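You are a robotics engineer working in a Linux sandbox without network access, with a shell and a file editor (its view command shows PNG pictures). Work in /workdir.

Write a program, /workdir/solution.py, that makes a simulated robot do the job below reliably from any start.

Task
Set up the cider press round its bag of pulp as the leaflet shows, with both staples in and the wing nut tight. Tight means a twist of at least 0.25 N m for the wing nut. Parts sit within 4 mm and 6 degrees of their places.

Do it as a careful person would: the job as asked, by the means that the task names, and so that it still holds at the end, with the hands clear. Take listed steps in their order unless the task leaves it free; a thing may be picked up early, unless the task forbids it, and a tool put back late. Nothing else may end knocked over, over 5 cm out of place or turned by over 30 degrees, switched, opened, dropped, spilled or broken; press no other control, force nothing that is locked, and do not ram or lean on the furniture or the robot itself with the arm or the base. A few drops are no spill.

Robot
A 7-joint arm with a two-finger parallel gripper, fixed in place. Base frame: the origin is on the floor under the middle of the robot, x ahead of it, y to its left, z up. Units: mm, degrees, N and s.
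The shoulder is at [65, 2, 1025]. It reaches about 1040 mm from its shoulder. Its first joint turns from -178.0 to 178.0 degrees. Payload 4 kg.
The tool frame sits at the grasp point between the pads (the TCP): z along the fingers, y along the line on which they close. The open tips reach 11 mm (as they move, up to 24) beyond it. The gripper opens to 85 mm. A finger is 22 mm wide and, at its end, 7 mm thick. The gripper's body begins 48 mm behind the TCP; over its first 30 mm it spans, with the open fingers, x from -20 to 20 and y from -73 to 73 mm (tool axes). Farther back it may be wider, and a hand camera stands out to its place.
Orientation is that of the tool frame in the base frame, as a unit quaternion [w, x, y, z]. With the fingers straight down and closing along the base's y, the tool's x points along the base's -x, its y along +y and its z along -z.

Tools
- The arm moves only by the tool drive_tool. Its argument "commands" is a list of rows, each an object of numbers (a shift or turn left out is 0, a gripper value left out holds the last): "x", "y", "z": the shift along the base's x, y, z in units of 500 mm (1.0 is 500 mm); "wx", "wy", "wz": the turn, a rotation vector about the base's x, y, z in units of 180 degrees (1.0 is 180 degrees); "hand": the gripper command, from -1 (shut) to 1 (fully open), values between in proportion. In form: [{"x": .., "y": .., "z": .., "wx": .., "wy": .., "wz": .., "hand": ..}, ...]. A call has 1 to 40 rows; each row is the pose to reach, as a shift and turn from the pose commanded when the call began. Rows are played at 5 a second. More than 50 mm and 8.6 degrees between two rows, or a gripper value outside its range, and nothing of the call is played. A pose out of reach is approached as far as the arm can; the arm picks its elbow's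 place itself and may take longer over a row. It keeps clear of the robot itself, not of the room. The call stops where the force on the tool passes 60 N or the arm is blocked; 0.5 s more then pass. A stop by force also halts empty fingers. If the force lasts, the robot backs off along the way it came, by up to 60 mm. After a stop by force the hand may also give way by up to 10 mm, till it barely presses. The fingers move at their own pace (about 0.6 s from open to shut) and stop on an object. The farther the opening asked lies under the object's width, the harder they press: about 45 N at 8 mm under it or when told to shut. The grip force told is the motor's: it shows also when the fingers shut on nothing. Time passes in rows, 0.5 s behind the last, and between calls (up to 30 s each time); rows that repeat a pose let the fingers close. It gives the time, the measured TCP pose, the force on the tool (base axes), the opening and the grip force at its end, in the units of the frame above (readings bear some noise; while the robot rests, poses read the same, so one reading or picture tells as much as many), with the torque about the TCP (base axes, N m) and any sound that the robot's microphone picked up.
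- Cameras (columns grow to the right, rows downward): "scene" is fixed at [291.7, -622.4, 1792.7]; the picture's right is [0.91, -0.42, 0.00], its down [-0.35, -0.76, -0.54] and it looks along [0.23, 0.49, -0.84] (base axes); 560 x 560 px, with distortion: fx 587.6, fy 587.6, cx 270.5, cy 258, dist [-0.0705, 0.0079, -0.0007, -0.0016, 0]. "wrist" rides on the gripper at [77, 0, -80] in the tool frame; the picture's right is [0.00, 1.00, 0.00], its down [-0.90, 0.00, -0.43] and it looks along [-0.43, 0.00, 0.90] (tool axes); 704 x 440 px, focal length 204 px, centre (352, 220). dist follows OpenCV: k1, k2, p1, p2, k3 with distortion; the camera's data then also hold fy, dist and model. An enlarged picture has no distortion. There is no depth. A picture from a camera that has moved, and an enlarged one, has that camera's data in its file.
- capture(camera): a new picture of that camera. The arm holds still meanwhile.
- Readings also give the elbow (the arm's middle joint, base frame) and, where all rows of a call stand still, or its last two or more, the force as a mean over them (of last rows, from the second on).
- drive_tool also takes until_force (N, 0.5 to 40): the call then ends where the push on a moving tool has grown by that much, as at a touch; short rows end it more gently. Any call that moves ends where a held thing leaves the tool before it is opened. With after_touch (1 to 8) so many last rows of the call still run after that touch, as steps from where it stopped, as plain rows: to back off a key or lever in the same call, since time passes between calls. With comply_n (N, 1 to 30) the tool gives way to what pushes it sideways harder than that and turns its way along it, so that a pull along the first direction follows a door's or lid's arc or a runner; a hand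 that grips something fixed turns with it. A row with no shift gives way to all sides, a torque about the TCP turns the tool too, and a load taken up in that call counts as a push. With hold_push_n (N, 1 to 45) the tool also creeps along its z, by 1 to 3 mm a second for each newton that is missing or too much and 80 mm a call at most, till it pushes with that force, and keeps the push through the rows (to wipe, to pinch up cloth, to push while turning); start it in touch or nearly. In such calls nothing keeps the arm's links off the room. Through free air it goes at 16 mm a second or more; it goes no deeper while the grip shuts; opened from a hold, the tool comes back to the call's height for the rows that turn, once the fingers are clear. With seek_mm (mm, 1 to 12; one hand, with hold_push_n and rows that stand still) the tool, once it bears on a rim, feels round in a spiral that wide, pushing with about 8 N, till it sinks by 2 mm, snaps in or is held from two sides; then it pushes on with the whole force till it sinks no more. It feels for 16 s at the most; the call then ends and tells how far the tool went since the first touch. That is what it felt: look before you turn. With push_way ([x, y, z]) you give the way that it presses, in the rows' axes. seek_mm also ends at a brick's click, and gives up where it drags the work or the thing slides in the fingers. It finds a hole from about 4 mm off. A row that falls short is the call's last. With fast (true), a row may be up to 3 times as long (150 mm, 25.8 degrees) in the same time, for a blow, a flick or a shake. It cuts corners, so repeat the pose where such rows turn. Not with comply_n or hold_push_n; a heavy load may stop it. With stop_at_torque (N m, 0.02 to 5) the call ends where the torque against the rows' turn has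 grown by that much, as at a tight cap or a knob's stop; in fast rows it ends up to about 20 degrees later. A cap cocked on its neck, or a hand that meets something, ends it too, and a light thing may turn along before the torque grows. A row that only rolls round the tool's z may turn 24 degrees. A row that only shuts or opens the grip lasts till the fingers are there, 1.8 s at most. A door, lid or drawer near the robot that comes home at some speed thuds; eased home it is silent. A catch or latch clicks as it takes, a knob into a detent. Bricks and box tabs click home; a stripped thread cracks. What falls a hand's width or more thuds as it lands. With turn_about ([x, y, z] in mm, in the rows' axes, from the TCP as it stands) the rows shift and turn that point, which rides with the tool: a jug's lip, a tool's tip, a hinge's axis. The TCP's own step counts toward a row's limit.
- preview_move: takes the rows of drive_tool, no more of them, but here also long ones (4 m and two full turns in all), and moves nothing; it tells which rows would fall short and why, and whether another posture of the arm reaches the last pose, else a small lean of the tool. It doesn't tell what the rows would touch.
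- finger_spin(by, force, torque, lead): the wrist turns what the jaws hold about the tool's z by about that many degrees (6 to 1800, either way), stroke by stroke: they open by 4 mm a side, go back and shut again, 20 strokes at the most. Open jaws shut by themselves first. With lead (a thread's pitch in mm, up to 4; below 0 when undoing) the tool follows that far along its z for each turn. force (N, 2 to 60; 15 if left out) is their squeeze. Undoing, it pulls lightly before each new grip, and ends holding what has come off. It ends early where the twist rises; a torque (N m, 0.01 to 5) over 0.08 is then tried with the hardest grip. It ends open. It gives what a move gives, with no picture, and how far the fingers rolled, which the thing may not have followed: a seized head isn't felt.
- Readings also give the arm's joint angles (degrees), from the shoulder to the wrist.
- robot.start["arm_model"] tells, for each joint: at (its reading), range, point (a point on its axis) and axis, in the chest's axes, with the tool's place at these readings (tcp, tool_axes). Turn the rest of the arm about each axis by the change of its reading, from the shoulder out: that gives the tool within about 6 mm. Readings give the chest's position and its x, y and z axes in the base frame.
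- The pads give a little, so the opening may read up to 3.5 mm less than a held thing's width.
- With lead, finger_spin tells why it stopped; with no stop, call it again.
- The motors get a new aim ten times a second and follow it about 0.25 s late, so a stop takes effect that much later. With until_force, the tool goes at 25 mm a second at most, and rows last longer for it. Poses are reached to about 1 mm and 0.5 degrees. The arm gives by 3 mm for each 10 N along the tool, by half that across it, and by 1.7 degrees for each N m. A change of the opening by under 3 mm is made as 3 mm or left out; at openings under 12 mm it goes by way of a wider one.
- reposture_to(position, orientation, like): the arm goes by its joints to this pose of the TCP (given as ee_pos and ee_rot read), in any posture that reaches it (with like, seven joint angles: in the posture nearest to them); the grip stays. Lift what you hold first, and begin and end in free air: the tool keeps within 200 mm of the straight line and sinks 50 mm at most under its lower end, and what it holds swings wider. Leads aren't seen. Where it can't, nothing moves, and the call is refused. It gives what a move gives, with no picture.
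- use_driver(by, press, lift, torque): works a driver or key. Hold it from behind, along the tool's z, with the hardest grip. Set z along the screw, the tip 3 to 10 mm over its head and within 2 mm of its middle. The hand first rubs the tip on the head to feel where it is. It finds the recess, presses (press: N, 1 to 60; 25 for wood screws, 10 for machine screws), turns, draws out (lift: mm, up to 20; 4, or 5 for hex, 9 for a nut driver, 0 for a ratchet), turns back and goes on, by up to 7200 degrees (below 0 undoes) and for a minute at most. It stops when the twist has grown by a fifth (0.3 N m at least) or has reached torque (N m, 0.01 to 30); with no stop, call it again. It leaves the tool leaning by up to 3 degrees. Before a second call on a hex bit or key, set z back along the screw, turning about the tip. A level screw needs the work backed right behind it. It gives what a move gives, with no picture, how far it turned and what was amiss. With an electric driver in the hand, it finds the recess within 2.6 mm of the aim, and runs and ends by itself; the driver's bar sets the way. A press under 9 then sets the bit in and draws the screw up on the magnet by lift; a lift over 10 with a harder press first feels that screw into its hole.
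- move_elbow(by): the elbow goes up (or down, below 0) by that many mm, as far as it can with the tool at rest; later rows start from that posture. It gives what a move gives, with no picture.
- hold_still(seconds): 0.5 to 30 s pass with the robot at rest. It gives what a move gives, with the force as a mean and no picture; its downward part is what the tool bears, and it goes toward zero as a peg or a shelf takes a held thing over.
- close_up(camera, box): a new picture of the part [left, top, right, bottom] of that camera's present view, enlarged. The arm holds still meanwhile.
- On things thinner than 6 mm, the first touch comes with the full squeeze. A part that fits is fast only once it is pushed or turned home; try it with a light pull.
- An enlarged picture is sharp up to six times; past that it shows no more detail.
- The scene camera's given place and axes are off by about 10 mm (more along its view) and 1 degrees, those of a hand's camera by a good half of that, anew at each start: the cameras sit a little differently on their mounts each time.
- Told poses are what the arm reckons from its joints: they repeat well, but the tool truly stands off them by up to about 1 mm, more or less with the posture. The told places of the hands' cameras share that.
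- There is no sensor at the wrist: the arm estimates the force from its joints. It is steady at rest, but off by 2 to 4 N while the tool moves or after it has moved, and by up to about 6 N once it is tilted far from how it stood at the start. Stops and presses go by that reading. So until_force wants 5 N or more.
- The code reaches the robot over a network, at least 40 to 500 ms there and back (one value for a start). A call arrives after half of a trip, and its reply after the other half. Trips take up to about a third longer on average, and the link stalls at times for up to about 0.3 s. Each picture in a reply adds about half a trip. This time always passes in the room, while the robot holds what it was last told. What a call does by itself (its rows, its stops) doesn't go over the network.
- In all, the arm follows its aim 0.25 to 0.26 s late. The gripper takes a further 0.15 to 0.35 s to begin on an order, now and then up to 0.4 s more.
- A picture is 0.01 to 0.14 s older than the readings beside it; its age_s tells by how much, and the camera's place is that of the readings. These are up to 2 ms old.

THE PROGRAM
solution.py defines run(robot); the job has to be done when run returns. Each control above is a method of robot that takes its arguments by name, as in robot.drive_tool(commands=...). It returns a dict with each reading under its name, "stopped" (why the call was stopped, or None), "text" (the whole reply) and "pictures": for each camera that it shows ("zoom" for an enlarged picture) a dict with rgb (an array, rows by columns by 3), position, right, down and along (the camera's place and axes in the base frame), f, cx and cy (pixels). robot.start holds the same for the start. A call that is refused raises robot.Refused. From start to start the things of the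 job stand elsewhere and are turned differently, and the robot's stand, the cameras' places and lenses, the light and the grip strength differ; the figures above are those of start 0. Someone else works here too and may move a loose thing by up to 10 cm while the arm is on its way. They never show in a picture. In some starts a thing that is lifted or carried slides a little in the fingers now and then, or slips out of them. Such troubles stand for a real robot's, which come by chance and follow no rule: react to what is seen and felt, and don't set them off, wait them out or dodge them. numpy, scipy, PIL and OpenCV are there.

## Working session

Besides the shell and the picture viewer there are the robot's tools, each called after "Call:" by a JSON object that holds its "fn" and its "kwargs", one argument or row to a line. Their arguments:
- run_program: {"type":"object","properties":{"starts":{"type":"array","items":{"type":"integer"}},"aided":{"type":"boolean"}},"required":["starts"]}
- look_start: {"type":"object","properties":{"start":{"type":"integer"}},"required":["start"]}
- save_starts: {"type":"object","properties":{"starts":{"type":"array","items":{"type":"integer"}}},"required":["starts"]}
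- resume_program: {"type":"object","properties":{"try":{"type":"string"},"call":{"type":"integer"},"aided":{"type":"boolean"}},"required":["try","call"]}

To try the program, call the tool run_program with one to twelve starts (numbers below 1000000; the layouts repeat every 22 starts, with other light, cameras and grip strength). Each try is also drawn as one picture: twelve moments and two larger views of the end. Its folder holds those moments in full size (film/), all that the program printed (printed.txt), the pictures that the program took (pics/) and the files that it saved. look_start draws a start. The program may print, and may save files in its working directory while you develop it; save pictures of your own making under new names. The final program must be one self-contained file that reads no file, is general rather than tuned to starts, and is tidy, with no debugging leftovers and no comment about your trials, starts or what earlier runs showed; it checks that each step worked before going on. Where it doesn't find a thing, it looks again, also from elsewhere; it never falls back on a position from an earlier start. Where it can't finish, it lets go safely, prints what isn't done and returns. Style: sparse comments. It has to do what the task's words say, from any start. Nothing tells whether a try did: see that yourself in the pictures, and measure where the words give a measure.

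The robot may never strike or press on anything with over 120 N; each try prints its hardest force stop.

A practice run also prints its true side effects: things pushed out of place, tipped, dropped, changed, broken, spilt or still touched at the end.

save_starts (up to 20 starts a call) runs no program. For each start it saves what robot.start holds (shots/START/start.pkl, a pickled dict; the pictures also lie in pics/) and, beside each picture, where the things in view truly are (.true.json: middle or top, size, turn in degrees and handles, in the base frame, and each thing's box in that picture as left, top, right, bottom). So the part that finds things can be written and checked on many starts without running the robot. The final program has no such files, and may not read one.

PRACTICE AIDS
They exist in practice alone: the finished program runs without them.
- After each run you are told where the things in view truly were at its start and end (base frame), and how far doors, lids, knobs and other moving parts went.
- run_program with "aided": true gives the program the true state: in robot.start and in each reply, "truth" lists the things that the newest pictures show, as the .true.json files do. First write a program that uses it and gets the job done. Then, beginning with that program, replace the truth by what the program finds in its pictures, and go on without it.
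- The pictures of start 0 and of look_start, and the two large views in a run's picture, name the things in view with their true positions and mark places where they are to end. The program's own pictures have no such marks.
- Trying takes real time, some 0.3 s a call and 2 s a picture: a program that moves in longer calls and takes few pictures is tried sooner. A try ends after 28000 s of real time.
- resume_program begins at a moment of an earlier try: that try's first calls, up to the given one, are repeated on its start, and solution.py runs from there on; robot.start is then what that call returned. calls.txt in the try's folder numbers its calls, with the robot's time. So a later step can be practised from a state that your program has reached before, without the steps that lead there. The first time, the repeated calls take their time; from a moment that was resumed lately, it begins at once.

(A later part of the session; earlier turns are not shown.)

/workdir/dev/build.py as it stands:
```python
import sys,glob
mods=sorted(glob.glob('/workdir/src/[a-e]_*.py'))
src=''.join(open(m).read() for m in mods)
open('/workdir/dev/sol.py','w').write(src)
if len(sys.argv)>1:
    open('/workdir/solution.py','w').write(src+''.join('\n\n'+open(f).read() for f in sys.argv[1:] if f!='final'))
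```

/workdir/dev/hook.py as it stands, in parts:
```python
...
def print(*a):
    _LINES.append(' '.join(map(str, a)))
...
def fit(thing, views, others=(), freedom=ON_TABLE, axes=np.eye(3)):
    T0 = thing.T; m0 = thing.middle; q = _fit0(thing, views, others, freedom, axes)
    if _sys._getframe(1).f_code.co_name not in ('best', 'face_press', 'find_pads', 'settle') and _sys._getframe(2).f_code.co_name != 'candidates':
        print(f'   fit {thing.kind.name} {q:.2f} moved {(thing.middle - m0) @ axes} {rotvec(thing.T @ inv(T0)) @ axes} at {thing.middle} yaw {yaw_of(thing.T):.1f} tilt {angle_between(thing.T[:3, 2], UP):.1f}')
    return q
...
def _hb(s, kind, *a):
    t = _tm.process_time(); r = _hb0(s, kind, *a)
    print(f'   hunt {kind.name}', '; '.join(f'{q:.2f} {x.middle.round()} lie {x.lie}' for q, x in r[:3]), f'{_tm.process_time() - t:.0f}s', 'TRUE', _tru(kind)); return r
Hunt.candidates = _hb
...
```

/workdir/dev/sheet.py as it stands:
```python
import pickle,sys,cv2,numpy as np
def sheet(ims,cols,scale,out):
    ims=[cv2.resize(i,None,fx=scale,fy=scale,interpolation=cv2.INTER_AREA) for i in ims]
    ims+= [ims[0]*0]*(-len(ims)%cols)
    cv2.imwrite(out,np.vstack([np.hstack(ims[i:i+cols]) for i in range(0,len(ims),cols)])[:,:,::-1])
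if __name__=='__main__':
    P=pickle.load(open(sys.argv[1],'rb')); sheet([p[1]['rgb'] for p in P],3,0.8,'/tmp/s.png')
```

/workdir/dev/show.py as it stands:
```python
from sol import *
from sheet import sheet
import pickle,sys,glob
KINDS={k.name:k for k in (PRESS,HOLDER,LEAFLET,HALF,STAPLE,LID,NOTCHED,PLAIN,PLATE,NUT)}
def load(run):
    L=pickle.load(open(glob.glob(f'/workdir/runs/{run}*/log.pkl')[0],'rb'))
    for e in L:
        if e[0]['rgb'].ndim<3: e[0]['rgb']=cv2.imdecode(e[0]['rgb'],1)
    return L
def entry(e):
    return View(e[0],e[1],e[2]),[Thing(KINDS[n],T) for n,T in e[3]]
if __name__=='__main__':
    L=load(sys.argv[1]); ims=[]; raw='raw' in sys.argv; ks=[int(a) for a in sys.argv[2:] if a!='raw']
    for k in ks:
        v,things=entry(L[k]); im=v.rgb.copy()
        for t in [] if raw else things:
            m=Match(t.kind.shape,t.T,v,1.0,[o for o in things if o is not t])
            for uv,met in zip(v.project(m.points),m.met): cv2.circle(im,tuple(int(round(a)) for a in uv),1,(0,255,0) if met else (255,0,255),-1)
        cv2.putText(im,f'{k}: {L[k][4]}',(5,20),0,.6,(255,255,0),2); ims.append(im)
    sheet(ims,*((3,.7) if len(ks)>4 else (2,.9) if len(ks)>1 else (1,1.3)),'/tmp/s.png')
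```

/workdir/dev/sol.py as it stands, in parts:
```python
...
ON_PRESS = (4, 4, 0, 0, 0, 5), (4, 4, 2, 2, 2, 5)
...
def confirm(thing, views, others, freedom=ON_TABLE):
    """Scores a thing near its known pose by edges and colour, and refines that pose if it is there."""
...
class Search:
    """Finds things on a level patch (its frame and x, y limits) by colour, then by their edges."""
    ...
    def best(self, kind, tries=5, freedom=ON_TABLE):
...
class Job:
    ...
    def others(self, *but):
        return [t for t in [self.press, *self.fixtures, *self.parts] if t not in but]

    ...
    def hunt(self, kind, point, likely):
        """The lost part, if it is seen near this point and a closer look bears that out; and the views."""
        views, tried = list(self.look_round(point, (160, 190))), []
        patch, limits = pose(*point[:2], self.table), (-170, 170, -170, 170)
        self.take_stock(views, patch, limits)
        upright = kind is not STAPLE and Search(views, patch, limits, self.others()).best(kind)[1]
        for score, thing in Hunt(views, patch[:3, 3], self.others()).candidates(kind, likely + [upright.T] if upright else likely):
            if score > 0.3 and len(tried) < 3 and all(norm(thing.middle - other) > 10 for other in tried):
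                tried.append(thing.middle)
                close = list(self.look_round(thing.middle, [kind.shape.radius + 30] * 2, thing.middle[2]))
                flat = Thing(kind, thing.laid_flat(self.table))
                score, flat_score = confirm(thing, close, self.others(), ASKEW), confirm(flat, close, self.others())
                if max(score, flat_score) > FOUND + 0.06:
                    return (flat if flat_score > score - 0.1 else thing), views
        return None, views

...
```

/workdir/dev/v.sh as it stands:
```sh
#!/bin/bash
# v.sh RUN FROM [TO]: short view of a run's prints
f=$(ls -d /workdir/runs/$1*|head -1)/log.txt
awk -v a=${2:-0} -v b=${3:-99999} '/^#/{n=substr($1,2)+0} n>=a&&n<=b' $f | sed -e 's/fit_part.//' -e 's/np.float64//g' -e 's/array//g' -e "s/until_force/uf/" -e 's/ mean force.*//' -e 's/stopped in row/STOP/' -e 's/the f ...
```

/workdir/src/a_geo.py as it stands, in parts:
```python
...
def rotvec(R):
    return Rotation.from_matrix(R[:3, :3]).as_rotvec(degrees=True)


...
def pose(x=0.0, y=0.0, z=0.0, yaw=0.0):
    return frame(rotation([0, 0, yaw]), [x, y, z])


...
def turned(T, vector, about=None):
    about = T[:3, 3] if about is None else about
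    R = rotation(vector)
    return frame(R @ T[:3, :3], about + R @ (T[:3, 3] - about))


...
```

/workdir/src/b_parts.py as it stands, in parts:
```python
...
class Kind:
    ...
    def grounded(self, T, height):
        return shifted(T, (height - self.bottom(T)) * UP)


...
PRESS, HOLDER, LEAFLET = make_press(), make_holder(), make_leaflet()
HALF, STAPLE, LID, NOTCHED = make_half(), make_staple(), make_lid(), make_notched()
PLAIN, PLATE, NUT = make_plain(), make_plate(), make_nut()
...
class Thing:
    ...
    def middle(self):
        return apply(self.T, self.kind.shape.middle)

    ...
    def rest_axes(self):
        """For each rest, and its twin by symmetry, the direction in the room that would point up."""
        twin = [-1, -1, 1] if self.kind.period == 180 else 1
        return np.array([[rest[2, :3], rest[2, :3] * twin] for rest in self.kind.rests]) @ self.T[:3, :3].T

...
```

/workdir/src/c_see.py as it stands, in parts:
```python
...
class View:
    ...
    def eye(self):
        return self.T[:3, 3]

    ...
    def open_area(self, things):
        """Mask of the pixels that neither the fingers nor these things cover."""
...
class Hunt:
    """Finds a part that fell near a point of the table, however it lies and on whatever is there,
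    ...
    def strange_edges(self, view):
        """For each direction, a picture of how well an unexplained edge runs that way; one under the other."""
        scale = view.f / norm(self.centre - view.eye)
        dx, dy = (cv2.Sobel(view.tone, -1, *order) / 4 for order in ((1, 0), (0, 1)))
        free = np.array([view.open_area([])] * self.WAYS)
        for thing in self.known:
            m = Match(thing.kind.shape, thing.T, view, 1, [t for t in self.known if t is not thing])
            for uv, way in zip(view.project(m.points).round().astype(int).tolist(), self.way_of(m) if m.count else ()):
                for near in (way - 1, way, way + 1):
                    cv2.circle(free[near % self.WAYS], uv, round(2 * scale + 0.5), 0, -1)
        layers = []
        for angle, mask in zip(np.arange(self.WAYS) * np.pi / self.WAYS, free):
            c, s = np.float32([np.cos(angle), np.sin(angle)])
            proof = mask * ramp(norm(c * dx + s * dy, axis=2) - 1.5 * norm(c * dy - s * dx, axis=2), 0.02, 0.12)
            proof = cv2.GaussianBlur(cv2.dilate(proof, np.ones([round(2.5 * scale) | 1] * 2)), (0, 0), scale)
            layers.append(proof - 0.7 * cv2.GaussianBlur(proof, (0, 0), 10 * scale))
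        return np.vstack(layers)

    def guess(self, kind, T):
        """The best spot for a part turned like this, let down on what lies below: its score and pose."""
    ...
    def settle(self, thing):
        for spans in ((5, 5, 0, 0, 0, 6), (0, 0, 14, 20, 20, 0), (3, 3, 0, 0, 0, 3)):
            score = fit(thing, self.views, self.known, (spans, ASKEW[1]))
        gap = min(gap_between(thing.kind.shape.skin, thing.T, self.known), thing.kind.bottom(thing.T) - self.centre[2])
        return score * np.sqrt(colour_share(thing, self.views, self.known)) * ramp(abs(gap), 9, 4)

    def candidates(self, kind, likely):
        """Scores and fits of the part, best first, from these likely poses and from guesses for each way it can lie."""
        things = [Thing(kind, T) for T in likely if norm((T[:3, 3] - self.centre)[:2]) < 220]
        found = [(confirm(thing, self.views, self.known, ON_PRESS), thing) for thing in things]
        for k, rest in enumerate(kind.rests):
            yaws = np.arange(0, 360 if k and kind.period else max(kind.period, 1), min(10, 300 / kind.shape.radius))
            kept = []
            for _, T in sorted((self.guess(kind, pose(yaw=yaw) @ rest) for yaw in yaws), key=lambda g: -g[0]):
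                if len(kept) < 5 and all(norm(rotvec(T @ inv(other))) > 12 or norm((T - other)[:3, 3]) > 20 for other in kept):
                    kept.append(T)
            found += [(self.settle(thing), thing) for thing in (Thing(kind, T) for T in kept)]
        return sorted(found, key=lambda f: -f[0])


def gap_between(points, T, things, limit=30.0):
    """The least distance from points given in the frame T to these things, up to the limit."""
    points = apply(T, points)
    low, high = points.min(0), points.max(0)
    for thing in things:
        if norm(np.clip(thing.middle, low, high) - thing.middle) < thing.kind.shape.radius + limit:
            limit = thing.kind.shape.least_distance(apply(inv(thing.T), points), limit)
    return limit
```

```bash
cd /workdir/dev; ./v.sh 019_start2 53 70 | grep -E "pic|fit|search" | cut -c1-150 | head -40;  ./v.sh 019_start0 102 126 | grep -E "pic" | cut -c1-100
```

```text
#57 pic22 ance/find_lost/hunt/look_round/look_down
#59 pic23 ance/find_lost/hunt/look_round/look_down
#61 pic24 ance/find_lost/hunt/look_round/look_down
 fit notched block 0.25 moved [4.4 -8.2 -0. ] [0. 0. -7.6] at [588.2 191.5 753.2] yaw -6.8 tilt 0.0
 search notched block 0.30 (([685.2, 255.2, 753.2]), (82.0))
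 search basket half 0.16 (([635.2, 232. , 791.2]), (-6.0))
#63 pic25 ance/find_lost/hunt/look_round/look_down
#65 pic26 ance/find_lost/hunt/look_round/look_down
#67 pic27 ance/find_lost/hunt/look_round/look_down
 fit basket half 0.31 moved [0.5 -0.8 0.2] [0.7 -0.3 -0. ] at [644.4 238.4 780.5] yaw 55.4 tilt 89.7
 fit basket half 0.30 moved [0.2 -1.1 -0. ] [0. -0. -0.1] at [644.1 238.2 779.9] yaw 75.0 tilt 90.0
#69 pic28 ance/find_lost/hunt/look_round/look_down
#105 pic39 ance/find_lost/hunt/look_round/look_down
#107 pic40 ance/find_lost/hunt/look_round/look_down
#109 pic41 ance/find_lost/hunt/look_round/look_down
#111 pic42 ance/find_lost/hunt/look_round/look_down
#113 pic43 ance/find_lost/hunt/look_round/look_down
#115 pic44 ance/find_lost/hunt/look_round/look_down
#117 pic45 ance/find_lost/hunt/look_round/look_down
#119 pic46 ance/find_lost/hunt/look_round/look_down
#121 pic47 ance/find_lost/hunt/look_round/look_down
#123 pic48 ance/find_lost/hunt/look_round/look_down
#125 pic49 ance/find_lost/hunt/look_round/look_down
```

```bash
cd /workdir/dev; python3 show.py 019_start2 22 23; cp /tmp/s.png /tmp/s1.png; python3 show.py 019_start0 39 40 41 raw
```

```text
(no output)
```

View /tmp/s1.png

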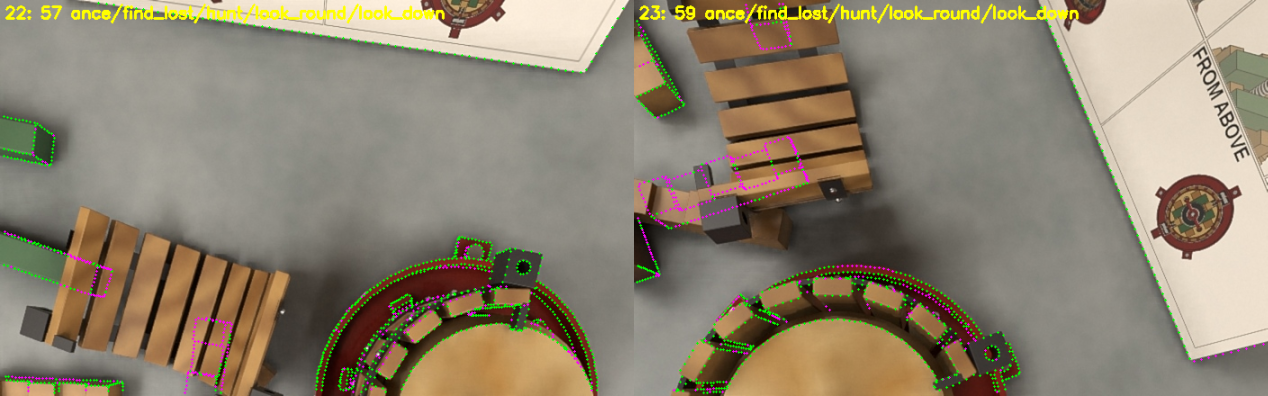

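View /tmp/s.png

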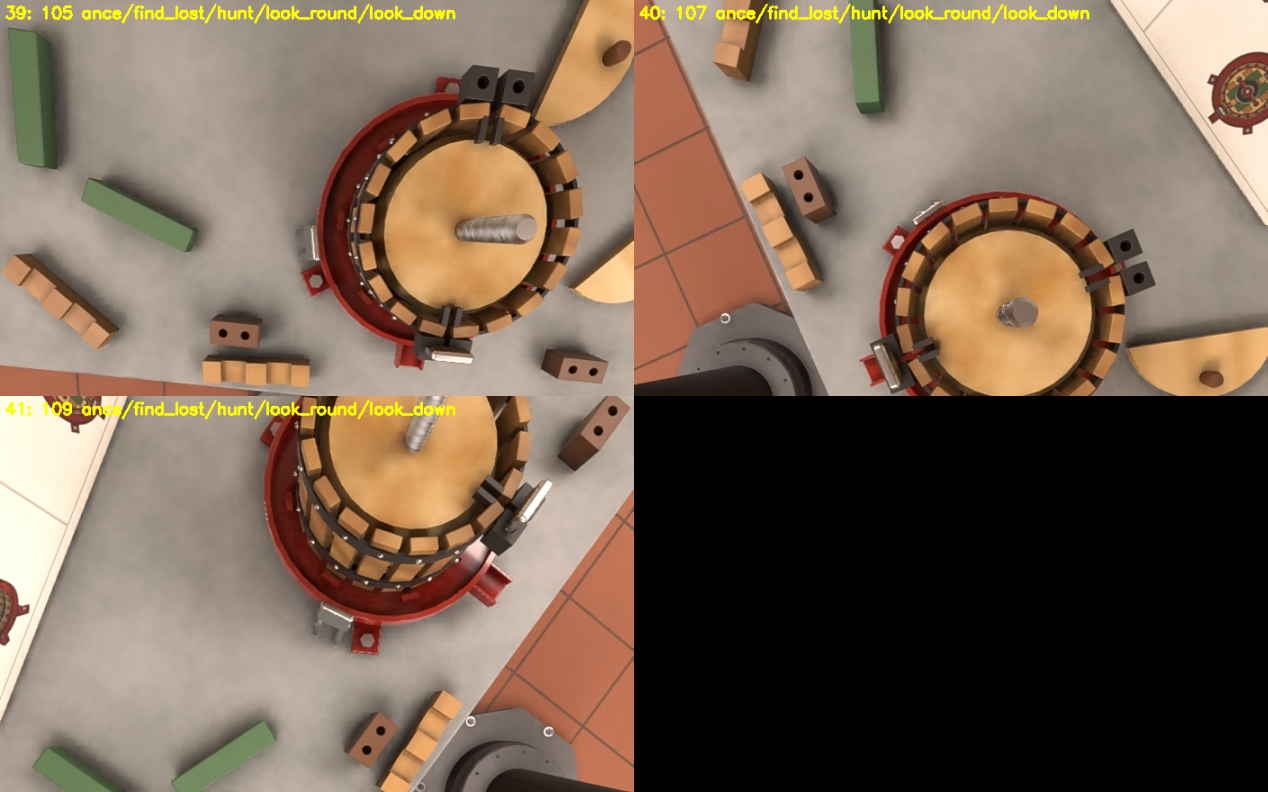

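```bash
cd /workdir/src
cat > /tmp/ed.py <<'E'
def sub(f,a,b,n=1):
    s=open(f).read(); assert s.count(a)>=1,(f,a); assert n==0 or s.count(a)==n,(f,a,s.count(a)); open(f,'w').write(s.replace(a,b))
A='/workdir/src/a_geo.py'; B='/workdir/src/b_parts.py'; D='/workdir/src/d_arm.py'; E='/workdir/src/e_job.py'; C='/workdir/src/c_see.py'
E
python3 - <<'E'
exec(open('/tmp/ed.py').read())
s=open(C).read(); a=s.index('    def candidates(self, kind, likely):'); b=s.index('def gap_between')
s=s[:a]+'''    def candidates(self, kind, tilts):
        """Scores and fits of the part, from guesses for each way it can lie, at each of these tilts."""
        found = []
        for k, rest in enumerate(kind.rests):
            guesses, kept = [], []
            for tilt in tilts:
                leant = kind.grounded(turned(rest, tilt, np.zeros(3)), 0)
                span = 360 if any(tilt) or k and kind.period else max(kind.period, 1)
                guesses += [self.guess(kind, pose(yaw=yaw) @ leant) for yaw in np.arange(0, span, min(10, 300 / kind.shape.radius))]
            for _, T in sorted(guesses, key=lambda g: -g[0]):
                if len(kept) < 4 + len(tilts) and all(norm(rotvec(T @ inv(o))) > 12 or norm((T - o)[:3, 3]) > 20 for o in kept):
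                    kept.append(T)
            found += [(self.settle(thing), thing) for thing in (Thing(kind, T) for T in kept)]
        return found


'''+s[b:]
open(C,'w').write(s)
sub(C,"free = np.array([view.open_area([])] * self.WAYS)","free = np.array([view.open_area([t for t in self.known if t.kind is LEAFLET])] * self.WAYS)")
E
cd ../dev; python3 build.py hook.py
cat > t_hunt.py <<'E'
from show import *
import time
np.set_printoptions(suppress=True,precision=1,linewidth=160)
KN={'half':HALF,'staple':STAPLE,'lid':LID,'notched':NOTCHED,'plain':PLAIN,'plate':PLATE,'nut':NUT}
L=load(sys.argv[1]); kind=KN[sys.argv[2]]
for k in map(int,sys.argv[3:]):
    vs=[entry(L[i])[0] for i in range(k,k+3)]; known=entry(L[k+2])[1]; table=known[0].T[2,3]
    v=vs[0]; ray=v.T[:3,:3]@np.r_[(v.size/2-v.centre)/v.f,1]; c=v.eye+ray*(table-v.eye[2])/ray[2]
    h=Hunt(vs,c,known); print(k,c,[(t['centre'],t['tilt']) for t in L[k][5] or [] if sys.argv[2] in t['name']])
    for tilts in ([(0,0,0)],[(25,0,0),(-25,0,0),(0,25,0),(0,-25,0)]):
        t=time.time(); r=sorted(h.candidates(kind,tilts),key=lambda f:-f[0])
        print('   ','; '.join(f'{q:.2f} {x.middle.round()} lie {x.lie} {np.degrees(np.arccos(x.rest_axes()[...,2].max())):.0f}' for q,x in r[:4]),f'{time.time()-t:.0f}s')
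    pickle.dump([(x.kind.name,x.T) for q,x in r[:4]],open('/tmp/c.pkl','wb'))
E
export OMP_NUM_THREADS=1; (python3 t_hunt.py 019_start2 half 22 25 > /tmp/p1 2>&1 & python3 t_hunt.py 019_start0 staple 39 > /tmp/p2 2>&1; wait); cat /tmp/p1 /tmp/p2
```

```text
22 [756.  135.5 740.2] [([615.0, 40.0, 823.0], 0), ([525.0, -517.0, 757.0], 0), ([642.0, 220.0, 780.0], 90), ([474.0, -317.0, 757.0], 0)]
    0.35 [644. 238. 783.] lie 1 0; 0.32 [640. 214. 776.] lie 1 0; 0.31 [641. 214. 776.] lie 1 0; 0.24 [647. 217. 781.] lie 1 12 25s
    0.46 [639. 203. 781.] lie 1 25; 0.44 [640. 207. 788.] lie 1 34; 0.28 [639. 215. 780.] lie 1 5; 0.27 [641. 228. 780.] lie 1 22 73s
25 [662.  245.8 740.2] [([615.0, 40.0, 823.0], 0), ([525.0, -517.0, 757.0], 0), ([642.0, 220.0, 780.0], 90), ([474.0, -317.0, 757.0], 0)]
    0.40 [641. 215. 778.] lie 1 1; 0.33 [641. 215. 779.] lie 1 1; 0.27 [644. 238. 780.] lie 1 1; 0.20 [604. 122. 919.] lie 3 3 26s
    0.58 [640. 204. 782.] lie 1 27; 0.57 [640. 204. 782.] lie 1 27; 0.32 [646. 250. 783.] lie 1 25; 0.31 [646. 250. 783.] lie 1 25 73s
39 [634.3  61.1 739.9] [([526.0, -50.0, 870.0], 0), ([591.0, 66.0, 765.0], 21)]
    0.55 [592.  64. 763.] lie 0 18; 0.32 [704. -43. 885.] lie 1 14; 0.27 [521. 119. 763.] lie 0 13; 0.24 [714. -58. 883.] lie 0 5 3s
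    0.53 [592.  64. 765.] lie 0 21; 0.53 [592.  64. 765.] lie 0 21; 0.41 [607. 199. 780.] lie 0 26; 0.40 [607. 199. 780.] lie 0 26 8s
```

```bash
cd /workdir/src
python3 - <<'E'
exec(open('/tmp/ed.py').read())
sub(E,'''        upright = kind is not STAPLE and Search(views, patch, limits, self.others()).best(kind)[1]
        for score, thing in Hunt(views, patch[:3, 3], self.others()).candidates(kind, likely + [upright.T] if upright else likely):
''','''        things = [Thing(kind, T) for T in likely if norm((T[:3, 3] - point)[:2]) < 220]
        found = [(confirm(thing, views, self.others(), ON_PRESS), thing) for thing in things]
        if kind is not STAPLE:
            found.append(Search(views, patch, limits, self.others()).best(kind))
        hunt = Hunt(views, patch[:3, 3], self.others())
        for tilts in ([(0, 0, 0)], [(25, 0, 0), (-25, 0, 0), (0, 25, 0), (0, -25, 0)]):
            found = sorted(found + hunt.candidates(kind, tilts), key=lambda f: -f[0])
            if found[0][0] > 0.58:
                break
        for score, thing in found:
''')
sub('/workdir/dev/hook.py',"for q, x in r[:3])","for q, x in sorted(r, key=lambda f: -f[0])[:3])")
sub('/workdir/dev/hook.py',"""('best', 'face_press', 'find_pads', 'settle') and _sys._getframe(2).f_code.co_name != 'candidates':""","""('best', 'face_press', 'find_pads', 'settle'):""")
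E
cd ../dev; python3 build.py hook.py
```

```text
(no output)
```

Call:
{"fn": "run_program", "kwargs": {
  "starts": [1,4,5,9],
  "aided": true
}}

```text
start 1: the program ran to its end; ended at 887 s after 332 calls; force stops 0; side effects: none; picture: runs/020_start1/film.png
truly, at the start (base frame, mm): basket half middle [627.0, -72.0, 791.0], turned 83.0 degrees; locking staple middle [397.0, -130.0, 772.0], turned -90.0 degrees; half lid middle [413.0, -253.0, 757.0], turned 170.0 degrees; notched block middle [528.0, 492.0, 753.0], turned -14.0 degrees; plain block middle [628.0, 320.0, 752.0], turned 155.0 degrees; basket half middle [582.0, 192.0, 791.0], turned 66.0 degrees; locking staple middle [397.0, 230.0, 772.0], turned -90.0 degrees; half lid middle [671.0, -410.0, 757.0], turned 0.0 degrees; notched block middle [343.0, 170.0, 753.0], turned 92.0 degrees; plain block middle [581.0, 410.0, 752.0], turned -158.0 degrees; pressure plate middle [728.0, -225.0, 751.0], turned 143.0 degrees; wing nut middle [465.0, -429.0, 758.0], turned -163.0 degrees
truly, at the end (base frame, mm): basket half middle [515.0, 9.0, 823.0], turned -90.0 degrees; locking staple middle [495.0, -86.0, 744.0], turned -89.0 degrees; half lid middle [413.0, -253.0, 757.0], turned 170.0 degrees; notched block middle [528.0, 492.0, 753.0], turned -14.0 degrees; plain block middle [628.0, 320.0, 752.0], turned 155.0 degrees; basket half middle [515.0, 90.0, 823.0], turned 90.0 degrees; locking staple middle [426.0, 50.0, 870.0], turned -90.0 degrees; half lid middle [671.0, -410.0, 757.0], turned 0.0 degrees; notched block middle [343.0, 170.0, 753.0], turned 92.0 degrees; plain block middle [581.0, 410.0, 752.0], turned -158.0 degrees; pressure plate middle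 [728.0, -225.0, 751.0], turned 143.0 degrees; wing nut middle [465.0, -429.0, 758.0], turned -163.0 degrees
#84 staple left the fingers; #103 staple is not where it was; #122 staple is not where it was; #141 staple is not where it was; #160 staple is not where it was; #179 staple is not where it was; #329 staple is not where it was; #332 Stopped: the staple is not where it was. Not fit [14 troubles]

start 4: the program ran to its end; ended at 1281 s after 559 calls; force stops 0; side effects: none; picture: runs/020_start4/film.png
truly, at the start (base frame, mm): basket half middle [542.0, -236.0, 791.0], turned 88.0 degrees; locking staple middle [397.0, -230.0, 772.0], turned -90.0 degrees; half lid middle [549.0, -347.0, 757.0], turned -104.0 degrees; notched block middle [463.0, 338.0, 753.0], turned -85.0 degrees; plain block middle [385.0, 275.0, 752.0], turned -104.0 degrees; basket half middle [564.0, 162.0, 791.0], turned 99.0 degrees; locking staple middle [397.0, 130.0, 772.0], turned -90.0 degrees; half lid middle [453.0, -513.0, 757.0], turned 82.0 degrees; notched block middle [653.0, 345.0, 753.0], turned -176.0 degrees; plain block middle [359.0, -19.0, 752.0], turned -84.0 degrees; pressure plate middle [699.0, -324.0, 751.0], turned -105.0 degrees; wing nut middle [598.0, -490.0, 758.0], turned 45.0 degrees
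truly, at the end (base frame, mm): basket half middle [514.0, -92.0, 823.0], turned -91.0 degrees; locking staple middle [424.0, -49.0, 870.0], turned -92.0 degrees; half lid middle [515.0, -89.0, 879.0], turned -90.0 degrees; notched block middle [489.0, -51.0, 891.0], turned 90.0 degrees; plain block middle [516.0, -27.0, 910.0], turned 0.0 degrees; basket half middle [516.0, -10.0, 823.0], turned 89.0 degrees; locking staple middle [604.0, -53.0, 870.0], turned 89.0 degrees; half lid middle [515.0, -11.0, 879.0], turned 90.0 degrees; notched block middle [544.0, -51.0, 891.0], turned -90.0 degrees; plain block middle [515.0, -75.0, 910.0], turned 180.0 degrees; pressure plate middle [514.0, -50.0, 933.0], turned 172.0 degrees; wing nut middle [515.0, -50.0, 962.0], turned 143.0 degrees
#56 basket half left the fingers; #204 plain block is not in its place; #240 plain block is not in its place; #257 plain block is not in its place; #274 plain block is not in its place; #291 plain block is not in its place; #342 plain block is not in its place; #409 plain block did not go down into its place [10 troubles]

start 5: the program ran to its end; ended at 932 s after 341 calls; force stops 0; side effects: none; picture: runs/020_start5/film.png
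truly, at the start (base frame, mm): basket half middle [582.0, -248.0, 791.0], turned 92.0 degrees; locking staple middle [447.0, -280.0, 772.0], turned -90.0 degrees; half lid middle [558.0, -353.0, 757.0], turned -82.0 degrees; notched block middle [401.0, 81.0, 753.0], turned 76.0 degrees; plain block middle [542.0, 237.0, 752.0], turned -98.0 degrees; basket half middle [614.0, 50.0, 791.0], turned 73.0 degrees; locking staple middle [447.0, 80.0, 772.0], turned -90.0 degrees; half lid middle [514.0, -540.0, 757.0], turned 31.0 degrees; notched block middle [449.0, 301.0, 753.0], turned 86.0 degrees; plain block middle [633.0, 321.0, 752.0], turned 23.0 degrees; pressure plate middle [641.0, -467.0, 751.0], turned 56.0 degrees; wing nut middle [695.0, -604.0, 758.0], turned 42.0 degrees
truly, at the end (base frame, mm): basket half middle [565.0, -141.0, 823.0], turned -90.0 degrees; locking staple middle [476.0, -100.0, 870.0], turned -90.0 degrees; half lid middle [564.0, -141.0, 879.0], turned -90.0 degrees; notched block middle [593.0, -101.0, 891.0], turned 90.0 degrees; plain block middle [567.0, -125.0, 910.0], turned -180.0 degrees; basket half middle [566.0, -59.0, 823.0], turned 90.0 degrees; locking staple middle [655.0, -99.0, 870.0], turned 90.0 degrees; half lid middle [565.0, -61.0, 879.0], turned 90.0 degrees; notched block middle [537.0, -101.0, 891.0], turned -90.0 degrees; plain block middle [565.0, -76.0, 910.0], turned 0.0 degrees; pressure plate middle [564.0, -100.0, 933.0], turned -54.0 degrees; wing nut middle [565.0, -100.0, 962.0], turned -34.0 degrees; leaflet middle [890.0, 34.0, 873.0], turned -98.0 degrees
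 [0 troubles]

start 9: the program ran to its end; ended at 1311 s after 456 calls; force stops 0; side effects: none; picture: runs/020_start9/film.png
truly, at the start (base frame, mm): basket half middle [730.0, -129.0, 791.0], turned 57.0 degrees; locking staple middle [497.0, -180.0, 772.0], turned -90.0 degrees; half lid middle [598.0, -295.0, 757.0], turned -82.0 degrees; notched block middle [533.0, 389.0, 753.0], turned -148.0 degrees; plain block middle [751.0, 357.0, 752.0], turned -61.0 degrees; basket half middle [662.0, 164.0, 791.0], turned 83.0 degrees; locking staple middle [497.0, 180.0, 772.0], turned -90.0 degrees; half lid middle [522.0, -420.0, 757.0], turned -78.0 degrees; notched block middle [570.0, 286.0, 753.0], turned -156.0 degrees; plain block middle [678.0, 330.0, 752.0], turned -92.0 degrees; pressure plate middle [562.0, -517.0, 751.0], turned -83.0 degrees; wing nut middle [829.0, -276.0, 758.0], turned -134.0 degrees
truly, at the end (base frame, mm): basket half middle [612.0, -40.0, 823.0], turned -90.0 degrees; locking staple middle [665.0, -185.0, 744.0], turned -5.0 degrees; half lid middle [598.0, -295.0, 757.0], turned -82.0 degrees; notched block middle [533.0, 389.0, 753.0], turned -148.0 degrees; plain block middle [751.0, 357.0, 752.0], turned -61.0 degrees; basket half middle [613.0, 40.0, 823.0], turned 89.0 degrees; locking staple middle [522.0, 0.0, 870.0], turned -91.0 degrees; half lid middle [522.0, -420.0, 757.0], turned -78.0 degrees; notched block middle [570.0, 286.0, 753.0], turned -156.0 degrees; plain block middle [678.0, 330.0, 752.0], turned -92.0 degrees; pressure plate middle [562.0, -517.0, 751.0], turned -83.0 degrees; wing nut middle [829.0, -276.0, 758.0], turned -134.0 degrees
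#87 staple left the fingers; #118 staple is not seen on the press; #454 !! TROUBLE it takes too many moves; #456 Stopped: it takes too many moves. Not fitted: st [4 troubles]
```

```bash
cd /workdir/dev; W=190 ./v.sh 020_start1 78 104 | grep -v "fit \(notched\|half lid\|plain\|press\|wing\)"
```

```text
#78 pic30 work/advance/take/grasp
 fit staple holder 0.88 moved [0.6 0.1 -0. ] [0. -0. -0.1] at [396.8 -128.8 757.9] yaw 90.0 tilt 0.2
#79 t200 work/advance/take/grasp/go/go n2 p[396.4 -142.2 875.6] F[-1.1 0.8 0.1] M[-0.11, -0.06, -0.06] gap 25.9 gf 0.1 q[-10 25 25 114 -22 51 -41] 
#80 t204 work/advance/take/grasp/ease n15 {'uf': 10} p[397.6 -131.9 806.1] F[1. 0.8 -1.7] M[0.0, 0.13, 0.01] gap 25.9 gf 0.1 q[-12 32 21 119 -29 38 -36] 
#81 pic31 work/advance/take/grasp
 fit staple holder 0.88 moved [0. 0.1 -0. ] [0. 0. 0.] at [396.8 -128.7 757.9] yaw 90.0 tilt 0.2
#82 t206 work/advance/take/grasp n4 p[397.7 -132.1 806.3] F[1.3 0.7 -1.6] M[0.01, 0.18, 0.03] gap 8.0 gf 40.4 q[-12 32 21 119 -29 38 -36] 
#83 t209 work/advance/take/go/go n7 p[398.1 -131.8 856.2] F[-2.7 0.7 -2.1] M[-0.02, -0.42, -0.44] gap 8.0 gf 39.7 q[-9 26 24 116 -24 47 -41] 
#84 t211 k/advance/set_in_place/bring/carry/go/go n15 p[514.7 -60.4 953.9] F[-0.9 1.4 0.9] M[-0.23, -0.2, -0.07] gap 0.0 gf 32.1 q[4 27 25 91 -20 68 -63] STOP 8: the held thing left the tool
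!! TROUBLE the arm was stopped on its way (STOP 8: the held thing left the tool; the commanded pose is now the measured one)
!! TROUBLE the staple left the fingers
#85 t213 work/back_off n4 p[514.6 -60.3 953.9] F[0.1 0.9 1.4] M[-0.17, -0.03, -0.04] gap 25.9 gf 0.1 q[4 27 25 91 -20 68 -63] 
#86 t216 work/back_off n9 p[515. -69.7 1023.7] F[-0.6 1. -2. ] M[-0.09, 0.08, -0.2] gap 25.9 gf 0.0 q[3 24 26 83 -18 79 -65] 
#87 t220 t/hunt/look_round/look_down/travel/go/go n16 p[443.8 -49.7 1110.9] F[-0.7 1.1 -1.4] M[-0.01, -0.1, -0.23] gap 25.9 gf 0.0 q[4 5 13 90 -1 79 2] 
#88 pic32 ance/find_lost/hunt/look_round/look_down
#89 t224 t/hunt/look_round/look_down/travel/go/go n14 p[446.2 -188.8 1082.9] F[-1.6 1.5 0.3] M[-0.1, -0.06, -0.19] gap 25.9 gf 0.1 q[-33 19 11 80 -23 88 98] 
#90 pic33 ance/find_lost/hunt/look_round/look_down
#91 t230 t/hunt/look_round/look_down/travel/go/go n22 p[480.6 85.7 1083.8] F[-0.7 2.6 -0.6] M[-0.17, -0.16, -0.03] gap 25.9 gf 0.0 q[40 19 21 81 14 85 -88] 
#92 pic34 ance/find_lost/hunt/look_round/look_down
 fit staple 0.41 moved [-2.3 1.6 -1.3] [-2.3 1.9 -0.7] at [602.3 52.2 868.3] yaw 89.3 tilt 3.1
 fit staple 0.40 moved [-1.3 3.4 -0.7] [-2.1 -2. 0.5] at [395.6 -125.3 771.4] yaw 90.5 tilt 2.9
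 hunt staple 0.57 [509. -85. 744.] lie 1; 0.45 [487. -89. 745.] lie 1; 0.43 [510. -83. 747.] lie 1 3s TRUE [([510.0, -85.0, 744.0], -90.0, 90), ([426.0, 50.0, 870.0], -90.0, 0)]
 hunt staple 0.60 [509. -83. 745.] lie 1; 0.57 [509. -80. 748.] lie 1; 0.53 [511. -85. 750.] lie 1 9s TRUE [([510.0, -85.0, 744.0], -90.0, 90), ([426.0, 50.0, 870.0], -90.0, 0)]
#93 t246 t/hunt/look_round/look_down/travel/go/go n13 p[439.2 -71.4 1056.9] F[0. 1.4 -0.5] M[-0.05, 0.16, -0.05] gap 25.9 gf 0.2 q[-1 6 11 98 -2 70 2] 
#94 pic35 ance/find_lost/hunt/look_round/look_down
#95 t250 t/hunt/look_round/look_down/travel/go/go n14 p[434.8 -211.3 1028.4] F[-1.5 1.5 -0.2] M[-0.04, 0.04, -0.1] gap 25.9 gf 0.0 q[-43 21 2 88 -21 79 99] 
#96 pic36 ance/find_lost/hunt/look_round/look_down
#97 t256 t/hunt/look_round/look_down/travel/go/go n22 p[484.5 61.4 1028.5] F[-0.2 0.8 -0.8] M[-0.09, -0.28, -0.06] gap 25.9 gf 0.1 q[39 22 24 88 12 76 -90] 
#98 pic37 ance/find_lost/hunt/look_round/look_down
 fit staple 0.69 moved [0.6 0. -5.7] [-3.2 0.8 -0.5] at [509.5 -83.1 739.2] yaw 90.2 tilt 88.4
 fit staple 0.65 moved [0.1 1.1 -0. ] [-0. -0. -2.] at [509. -82. 743.6] yaw 88.7 tilt 90.0
 drift [0. 0.4 -0.2]
 drift [0.2 0.5 -0.3]
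 drift [-0. -0.1 0.2]
 plan staple [509. -82. 743.6] cost inf None 0.1s
 plan staple [509. -82. 743.6] cost 8.05 (([-3.7, 20.6, -3.8]), 70, ([-10.8, 457.1, 764.1, 15.8, 2.6, -80.5]), ([-17.5, 548.6, 764.1, -4.8, 15.3, 17.5])) 0.5s
 plan staple [579.3 -165.1 743.6] cost inf None 0.2s
 plan staple [509. -82. 743.6] cost 8.06 (([-3.7, 20.6, -3.8]), 70, ([-10.8, 457.1, 764.1, 15.8, 2.6, -80.5]), ([-17.8, 548.3, 764.1, 7.3, 14.2, -27.2])) 0.5s
 plan staple [579.3 -165.1 743.6] cost 9.04 (([0. , 22.8, 23.7]), 50, ([-15.1, 558.2, 766.3, -27.7, 15.9, -119.9]), ([-19.7, 382.1, 799.5, -19.6, 54.7, 19.7])) 0.1s
#99 t263 work/advance/take/travel/go/go n16 p[507.7 -113.2 855.3] F[-0.3 0.9 -1.4] M[0.05, 0.02, 0.09] gap 70.4 gf 0.0 q[-9 38 24 96 -33 61 -44] 
#100 pic38 work/advance/take/grasp
 fit staple 0.63 moved [0.9 -2.9 -0. ] [-0. -0. 2.8] at [509.9 -84.9 743.6] yaw 91.4 tilt 90.0
#101 t265 work/advance/take/grasp/go/go n2 p[510.3 -109.1 831.3] F[-1.2 0.2 -0.2] M[-0.02, -0.1, -0.06] gap 70.4 gf 0.1 q[-10 41 22 95 -33 60 -40] 
#102 t269 work/advance/take/grasp/ease n15 {'uf': 10} p[510.3 -89.6 763.9] F[-0.1 0.8 -0.1] M[-0.09, 0.05, 0.08] gap 70.4 gf 0.1 q[-9 47 18 99 -38 50 -37] 
#103 pic39 work/advance/take/grasp
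 fit staple 0.71 moved [-0.3 1.8 -0. ] [0. 0. 0.4] at [509.6 -83.1 743.5] yaw 91.9 tilt 90.0
!! TROUBLE the staple is not where it was
#104 t271 work/back_off n4 p[510.3 -89.5 763.9] F[-0.1 0.7 0. ] M[-0.08, 0.04, 0.08] gap 70.4 gf 0.1 q[-9 47 18 99 -38 50 -37] 
```

```bash
cd /workdir/dev; W=200 ./v.sh 020_start9 80 150 | grep -v "fit \(notched\|half lid\|plain\|press\|wing\)" | grep -v "look_round" 
```

```text
#80 t190 work/advance/take/travel/go/go n32 p[496.4 -177.8 901.4] F[-2.4 0.8 1.4] M[-0.17, -0.17, 0.0] gap 26.0 gf 0.0 q[-10 30 18 95 -11 56 -58] 
#81 pic30 work/advance/take/grasp
 fit staple holder 0.87 moved [0.4 0.2 -0. ] [-0. -0. -0.2] at [497.5 -178.6 756.9] yaw 89.7 tilt 0.0
#82 t192 work/advance/take/grasp/go/go n2 p[497.1 -180.6 876.4] F[-1.6 1.3 1. ] M[-0.27, -0.21, 0.12] gap 26.0 gf 0.1 q[-11 33 18 96 -12 53 -58] 
#83 t196 work/advance/take/grasp/ease n15 {'uf': 10} p[497.1 -178.9 806.8] F[0. 0.6 1.1] M[-0.06, 0.11, 0.01] gap 26.0 gf 0.1 q[-12 39 16 100 -14 43 -55] 
#84 pic31 work/advance/take/grasp
 fit staple holder 0.85 moved [0. 0. -0.] [0. 0. 0.4] at [497.5 -178.6 756.8] yaw 90.1 tilt 0.0
#85 t197 work/advance/take/grasp/ease n2 {'uf': 10} p[496.5 -180.5 807. ] F[0.5 0.4 0.3] M[-0.05, 0.24, 0.06] gap 26.0 gf 0.0 q[-12 39 16 100 -14 43 -55] 
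#86 t199 work/advance/take/grasp n4 p[496.4 -180.5 807.1] F[0.2 0.3 0.6] M[-0.09, 0.08, 0.06] gap 8.1 gf 29.4 q[-13 39 15 100 -15 42 -54] 
#87 t201 work/advance/take/go/go n7 p[497. -180.5 856.3] F[-0.2 1.4 -1.7] M[-0.25, 0.25, -0.08] gap 0.0 gf 24.2 q[-12 34 17 98 -13 50 -56] STOP 6: the held thing left the tool; the commanded pose is n
!! TROUBLE the arm was stopped on its way (STOP 6: the held thing left the tool; the commanded pose is now the measured one)
!! TROUBLE the staple left the fingers
#88 t203 work/back_off n4 p[496.9 -180.5 856.3] F[-0.3 1.5 -1.7] M[-0.26, 0.22, -0.08] gap 26.0 gf 0.0 q[-12 34 17 98 -13 50 -56] 
#89 t205 work/back_off n9 p[496.6 -181.5 926.2] F[-1.2 0.2 -1.6] M[0.02, -0.01, -0.08] gap 26.0 gf 0.1 q[-11 29 19 92 -11 60 -58] 
 fit staple 0.59 moved [-1.5 0.1 -0.8] [-1.3 1.1 -1.9] at [496. -178.4 770.3] yaw 88.2 tilt 1.7
 hunt staple 0.15 [605. -84. 870.] lie 1; 0.12 [411. -115. 742.] lie 1; 0.11 [625. -73. 870.] lie 1 2s TRUE [([496.0, -179.0, 772.0], -90.0, 0), ([526.0, 0.0, 870.0], -91.0, 0)]
 hunt staple 0.12 [413. -111. 750.] lie 1; 0.10 [413. -116. 750.] lie 1; 0.09 [412. -109. 745.] lie 1 8s TRUE [([496.0, -179.0, 772.0], -90.0, 0), ([526.0, 0.0, 870.0], -91.0, 0)]
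 fit staple 0.73 moved [1.6 -0. -1.5] [-1.1 -2.9 1.5] at [497.6 -178.5 768.8] yaw 89.6 tilt 3.0
 fit staple 0.71 moved [0.3 1. -0. ] [0. 0. 0.2] at [496.4 -177.4 764.5] yaw 88.4 tilt 0.0
 plan staple [496.4 -177.4 764.5] cost 5.29 (([0. , 0. , 31.4]), 50, ([-22.1, 471.1, 799.7, 0. , 0. , 20.5]), ([0.1, 645.2, 904.1, -0. , 0. , -0.1])) 0.7s
 plan staple [496.4 -177.4 764.5] cost 5.29 (([0. , 0. , 31.4]), 50, ([-22.1, 471.1, 799.7, 0. , 0. , 20.5]), ([-22.2, 472.6, 806.2, -0. , 0. , 22.3])) 0.7s
 plan staple [497.5 -178.6 771. ] cost 1.17 (([-0. , 0. , 29.3]), 26, ([-22.2, 472.6, 804.2, -0. , 0. , -67.7]), ([0.1, 645.2, 902. , -0. , 0. , -90.1])) 0.2s
#102 t249 work/advance/take/travel/go/go n20 p[495.8 -177.8 897.5] F[-0.8 2. 0.8] M[-0.34, -0.11, 0.04] gap 50.1 gf 0.0 q[-16 30 10 95 -6 55 26] 
#103 pic38 work/advance/take/grasp
 fit staple 0.82 moved [-2.2 -0.5 0. ] [-0. 0. 2.3] at [494.2 -178. 764.5] yaw 90.6 tilt 0.0
#104 t251 work/advance/take/grasp/go/go n2 p[494.6 -178.7 871.9] F[-1.8 -0.1 1.3] M[0.01, -0.2, -0.01] gap 50.1 gf 0.0 q[-17 32 9 97 -6 51 29] 
#105 t254 work/advance/take/grasp/ease n15 {'uf': 10} p[494. -178.6 801.9] F[-0.9 1.1 1.5] M[-0.19, -0.02, 0.04] gap 50.1 gf 0.1 q[-16 39 10 101 -9 41 32] 
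#106 pic39 work/advance/take/grasp
 fit staple 0.79 moved [-1.4 0.5 0. ] [-0. 0. 0.4] at [492.7 -177.5 764.5] yaw 91.0 tilt 0.0
#107 t257 work/advance/take/grasp n4 p[494.2 -178.6 802.4] F[-0.9 0.8 1.4] M[-0.14, -0.01, 0.04] gap 32.0 gf 29.6 q[-16 39 10 101 -9 41 32] 
#108 t259 work/advance/take/ease n8 {'uf': 15} p[492.9 -177.7 806.1] F[-0.1 -0.8 0.4] M[0.01, -0.03, 0.02] gap 32.0 gf 29.7 q[-16 38 10 102 -9 40 31] STOP 5: touch
#109 t261 work/advance/take/go/go n7 p[474.4 -168. 851.4] F[-1. 0.6 -1.3] M[-0.16, -0.11, 0.0] gap 32.0 gf 29.8 q[-15 32 10 102 -8 47 30] 
#110 t265 k/advance/set_in_place/bring/carry/go/go n16 p[706.8 0.1 956.5] F[-1.3 0.4 -0.9] M[-0.07, -0.14, 0.0] gap 32.0 gf 29.4 q[3 52 10 41 -8 87 4] 
#111 pic40 /advance/set_in_place/bring/inspect_hold
 fit staple 0.68 moved [0.1 -0.2 -0.7] [0.5 0.4 0.5] at [705. 1.1 919.1] yaw 89.7 tilt 0.6
#112 t267 work/advance/set_in_place/bring/ease n7 {'uf': 8} p[708.1 -0.1 944.5] F[0. -0.1 1.2] M[-0.08, 0.03, 0.03] gap 32.0 gf 29.8 q[4 53 11 42 -8 86 2] 
#113 pic41 /advance/set_in_place/bring/inspect_hold
 fit staple 0.65 moved [0. -0.1 -0.1] [0.1 0.4 0.3] at [706.1 0.7 907.5] yaw 88.4 tilt 0.6
 drift [-0.6 0. -0.5]
#114 t273 work/advance/set_in_place/lower/ease n24 {'uf': 7} p[710.3 0.2 901.3] F[-0.6 1.8 2.6] M[-0.23, -0.13, 0.05] gap 32.0 gf 30.0 q[4 54 10 47 -8 80 3] STOP 24: touch
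#115 t275 work/advance/set_in_place/release n4 p[710.2 0.3 901.3] F[-1.7 2. 2.1] M[-0.26, -0.11, 0.05] gap 38.7 gf 0.1 q[4 54 10 47 -8 80 3] 
#116 t277 work/advance/set_in_place/release/go/go n7 p[709.9 0.4 926.5] F[-1. 0.5 -0.8] M[-0.02, -0.02, -0.04] gap 38.7 gf 0.0 q[4 54 10 44 -8 83 3] 
#117 t278 work/advance/set_in_place/release/go/go n5 p[709.9 0.2 986.2] F[0.4 0.5 -0.5] M[-0.01, 0.2, -0.01] gap 38.7 gf 0.0 q[3 53 10 34 -8 94 2] 
#118 pic42 work/advance/set_in_place
 drift [-0.4 0.2 -0.7]
 fit staple 0.33 moved [0. 0.1 -2.6] [-0. -0. 0.1] at [705.5 1.2 865.6] yaw 88.9 tilt 0.0
!! TROUBLE the staple is not seen on the press
#119 t280 work/back_off n4 p[709.9 0.1 986.2] F[0.3 0.5 -0.4] M[0.01, 0.17, 0.0] gap 50.1 gf 0.0 q[3 53 10 34 -8 94 2] 
#120 t283 work/back_off n9 p[702.1 0.3 1056.3] F[-1.1 -0.6 -1.6] M[0.06, 0.03, -0.16] gap 50.1 gf 0.0 q[2 55 10 17 -8 109 1] 
 fit staple 0.28 moved [4.1 -3.6 0.7] [-0.1 0.2 -0.6] at [709.2 -2.9 869.6] yaw 89.4 tilt 0.3
 hunt staple 0.25 [697. 3. 872.] lie 1; 0.22 [657. 72. 860.] lie 1; 0.18 [656. 51. 887.] lie 0 3s TRUE [([707.0, -164.0, 744.0], -29.0, 90), ([522.0, 0.0, 870.0], -91.0, 0)]
 hunt staple 0.39 [848. 59. 769.] lie 0; 0.39 [848. 59. 769.] lie 0; 0.28 [693. -0. 885.] lie 1 9s TRUE [([707.0, -164.0, 744.0], -29.0, 90), ([522.0, 0.0, 870.0], -91.0, 0)]
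 fit staple 0.26 moved [-4.6 -1.3 -1.2] [-0.6 -1.1 -0.2] at [843.9 57.4 767.8] yaw 171.1 tilt 13.9
 fit staple 0.33 moved [4.5 8.3 -0. ] [0. -0. 7.9] at [853. 67. 764.5] yaw 179.5 tilt 0.0
 search plain block 0.30 (([762.4, 336.5, 750.7]), (119.3))
 fit staple 0.32 moved [0.8 2.9 -1.1] [-0.9 0.1 -2.2] at [706. 3.7 867.8] yaw 87.8 tilt 0.9
 fit staple 0.27 moved [-1.4 0.5 0.6] [0.5 -0. -2.8] at [495.8 180.2 771.5] yaw 87.2 tilt 0.5
 hunt staple 0.26 [632. 77. 874.] lie 1; 0.23 [550. 41. 893.] lie 0; 0.20 [623. 79. 862.] lie 1 3s TRUE [([707.0, -164.0, 744.0], -29.0, 90), ([522.0, 0.0, 870.0], -91.0, 0)]
 hunt staple 0.29 [551. 26. 901.] lie 0; 0.26 [632. 75. 867.] lie 1; 0.25 [555. 35. 900.] lie 0 8s TRUE [([707.0, -164.0, 744.0], -29.0, 90), ([522.0, 0.0, 870.0], -91.0, 0)]
 fit staple 0.45 moved [-2.3 -0.4 -6.5] [3.2 3.2 -0.2] at [702.9 0.3 862.4] yaw 89.7 tilt 4.5
 fit staple 0.21 moved [-6.2 4.5 -0. ] [0. 0. -3.7] at [698.9 5.3 764.5] yaw 86.2 tilt 0.0
 search plain block 0.00 None
 fit staple 0.29 moved [2.5 3.3 -1.9] [0.8 -2.1 0.6] at [707.7 4. 867. ] yaw 90.6 tilt 2.2
 fit staple 0.38 moved [-0.7 2.5 -1.4] [-1.3 -2.9 0.2] at [496.9 -176.1 769.6] yaw 90.2 tilt 3.1
 hunt staple 0.65 [709. -164. 745.] lie 1; 0.50 [707. -161. 746.] lie 1; 0.40 [688. -163. 745.] lie 1 3s TRUE [([707.0, -164.0, 744.0], -29.0, 90), ([522.0, 0.0, 870.0], -91.0, 0)]
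```

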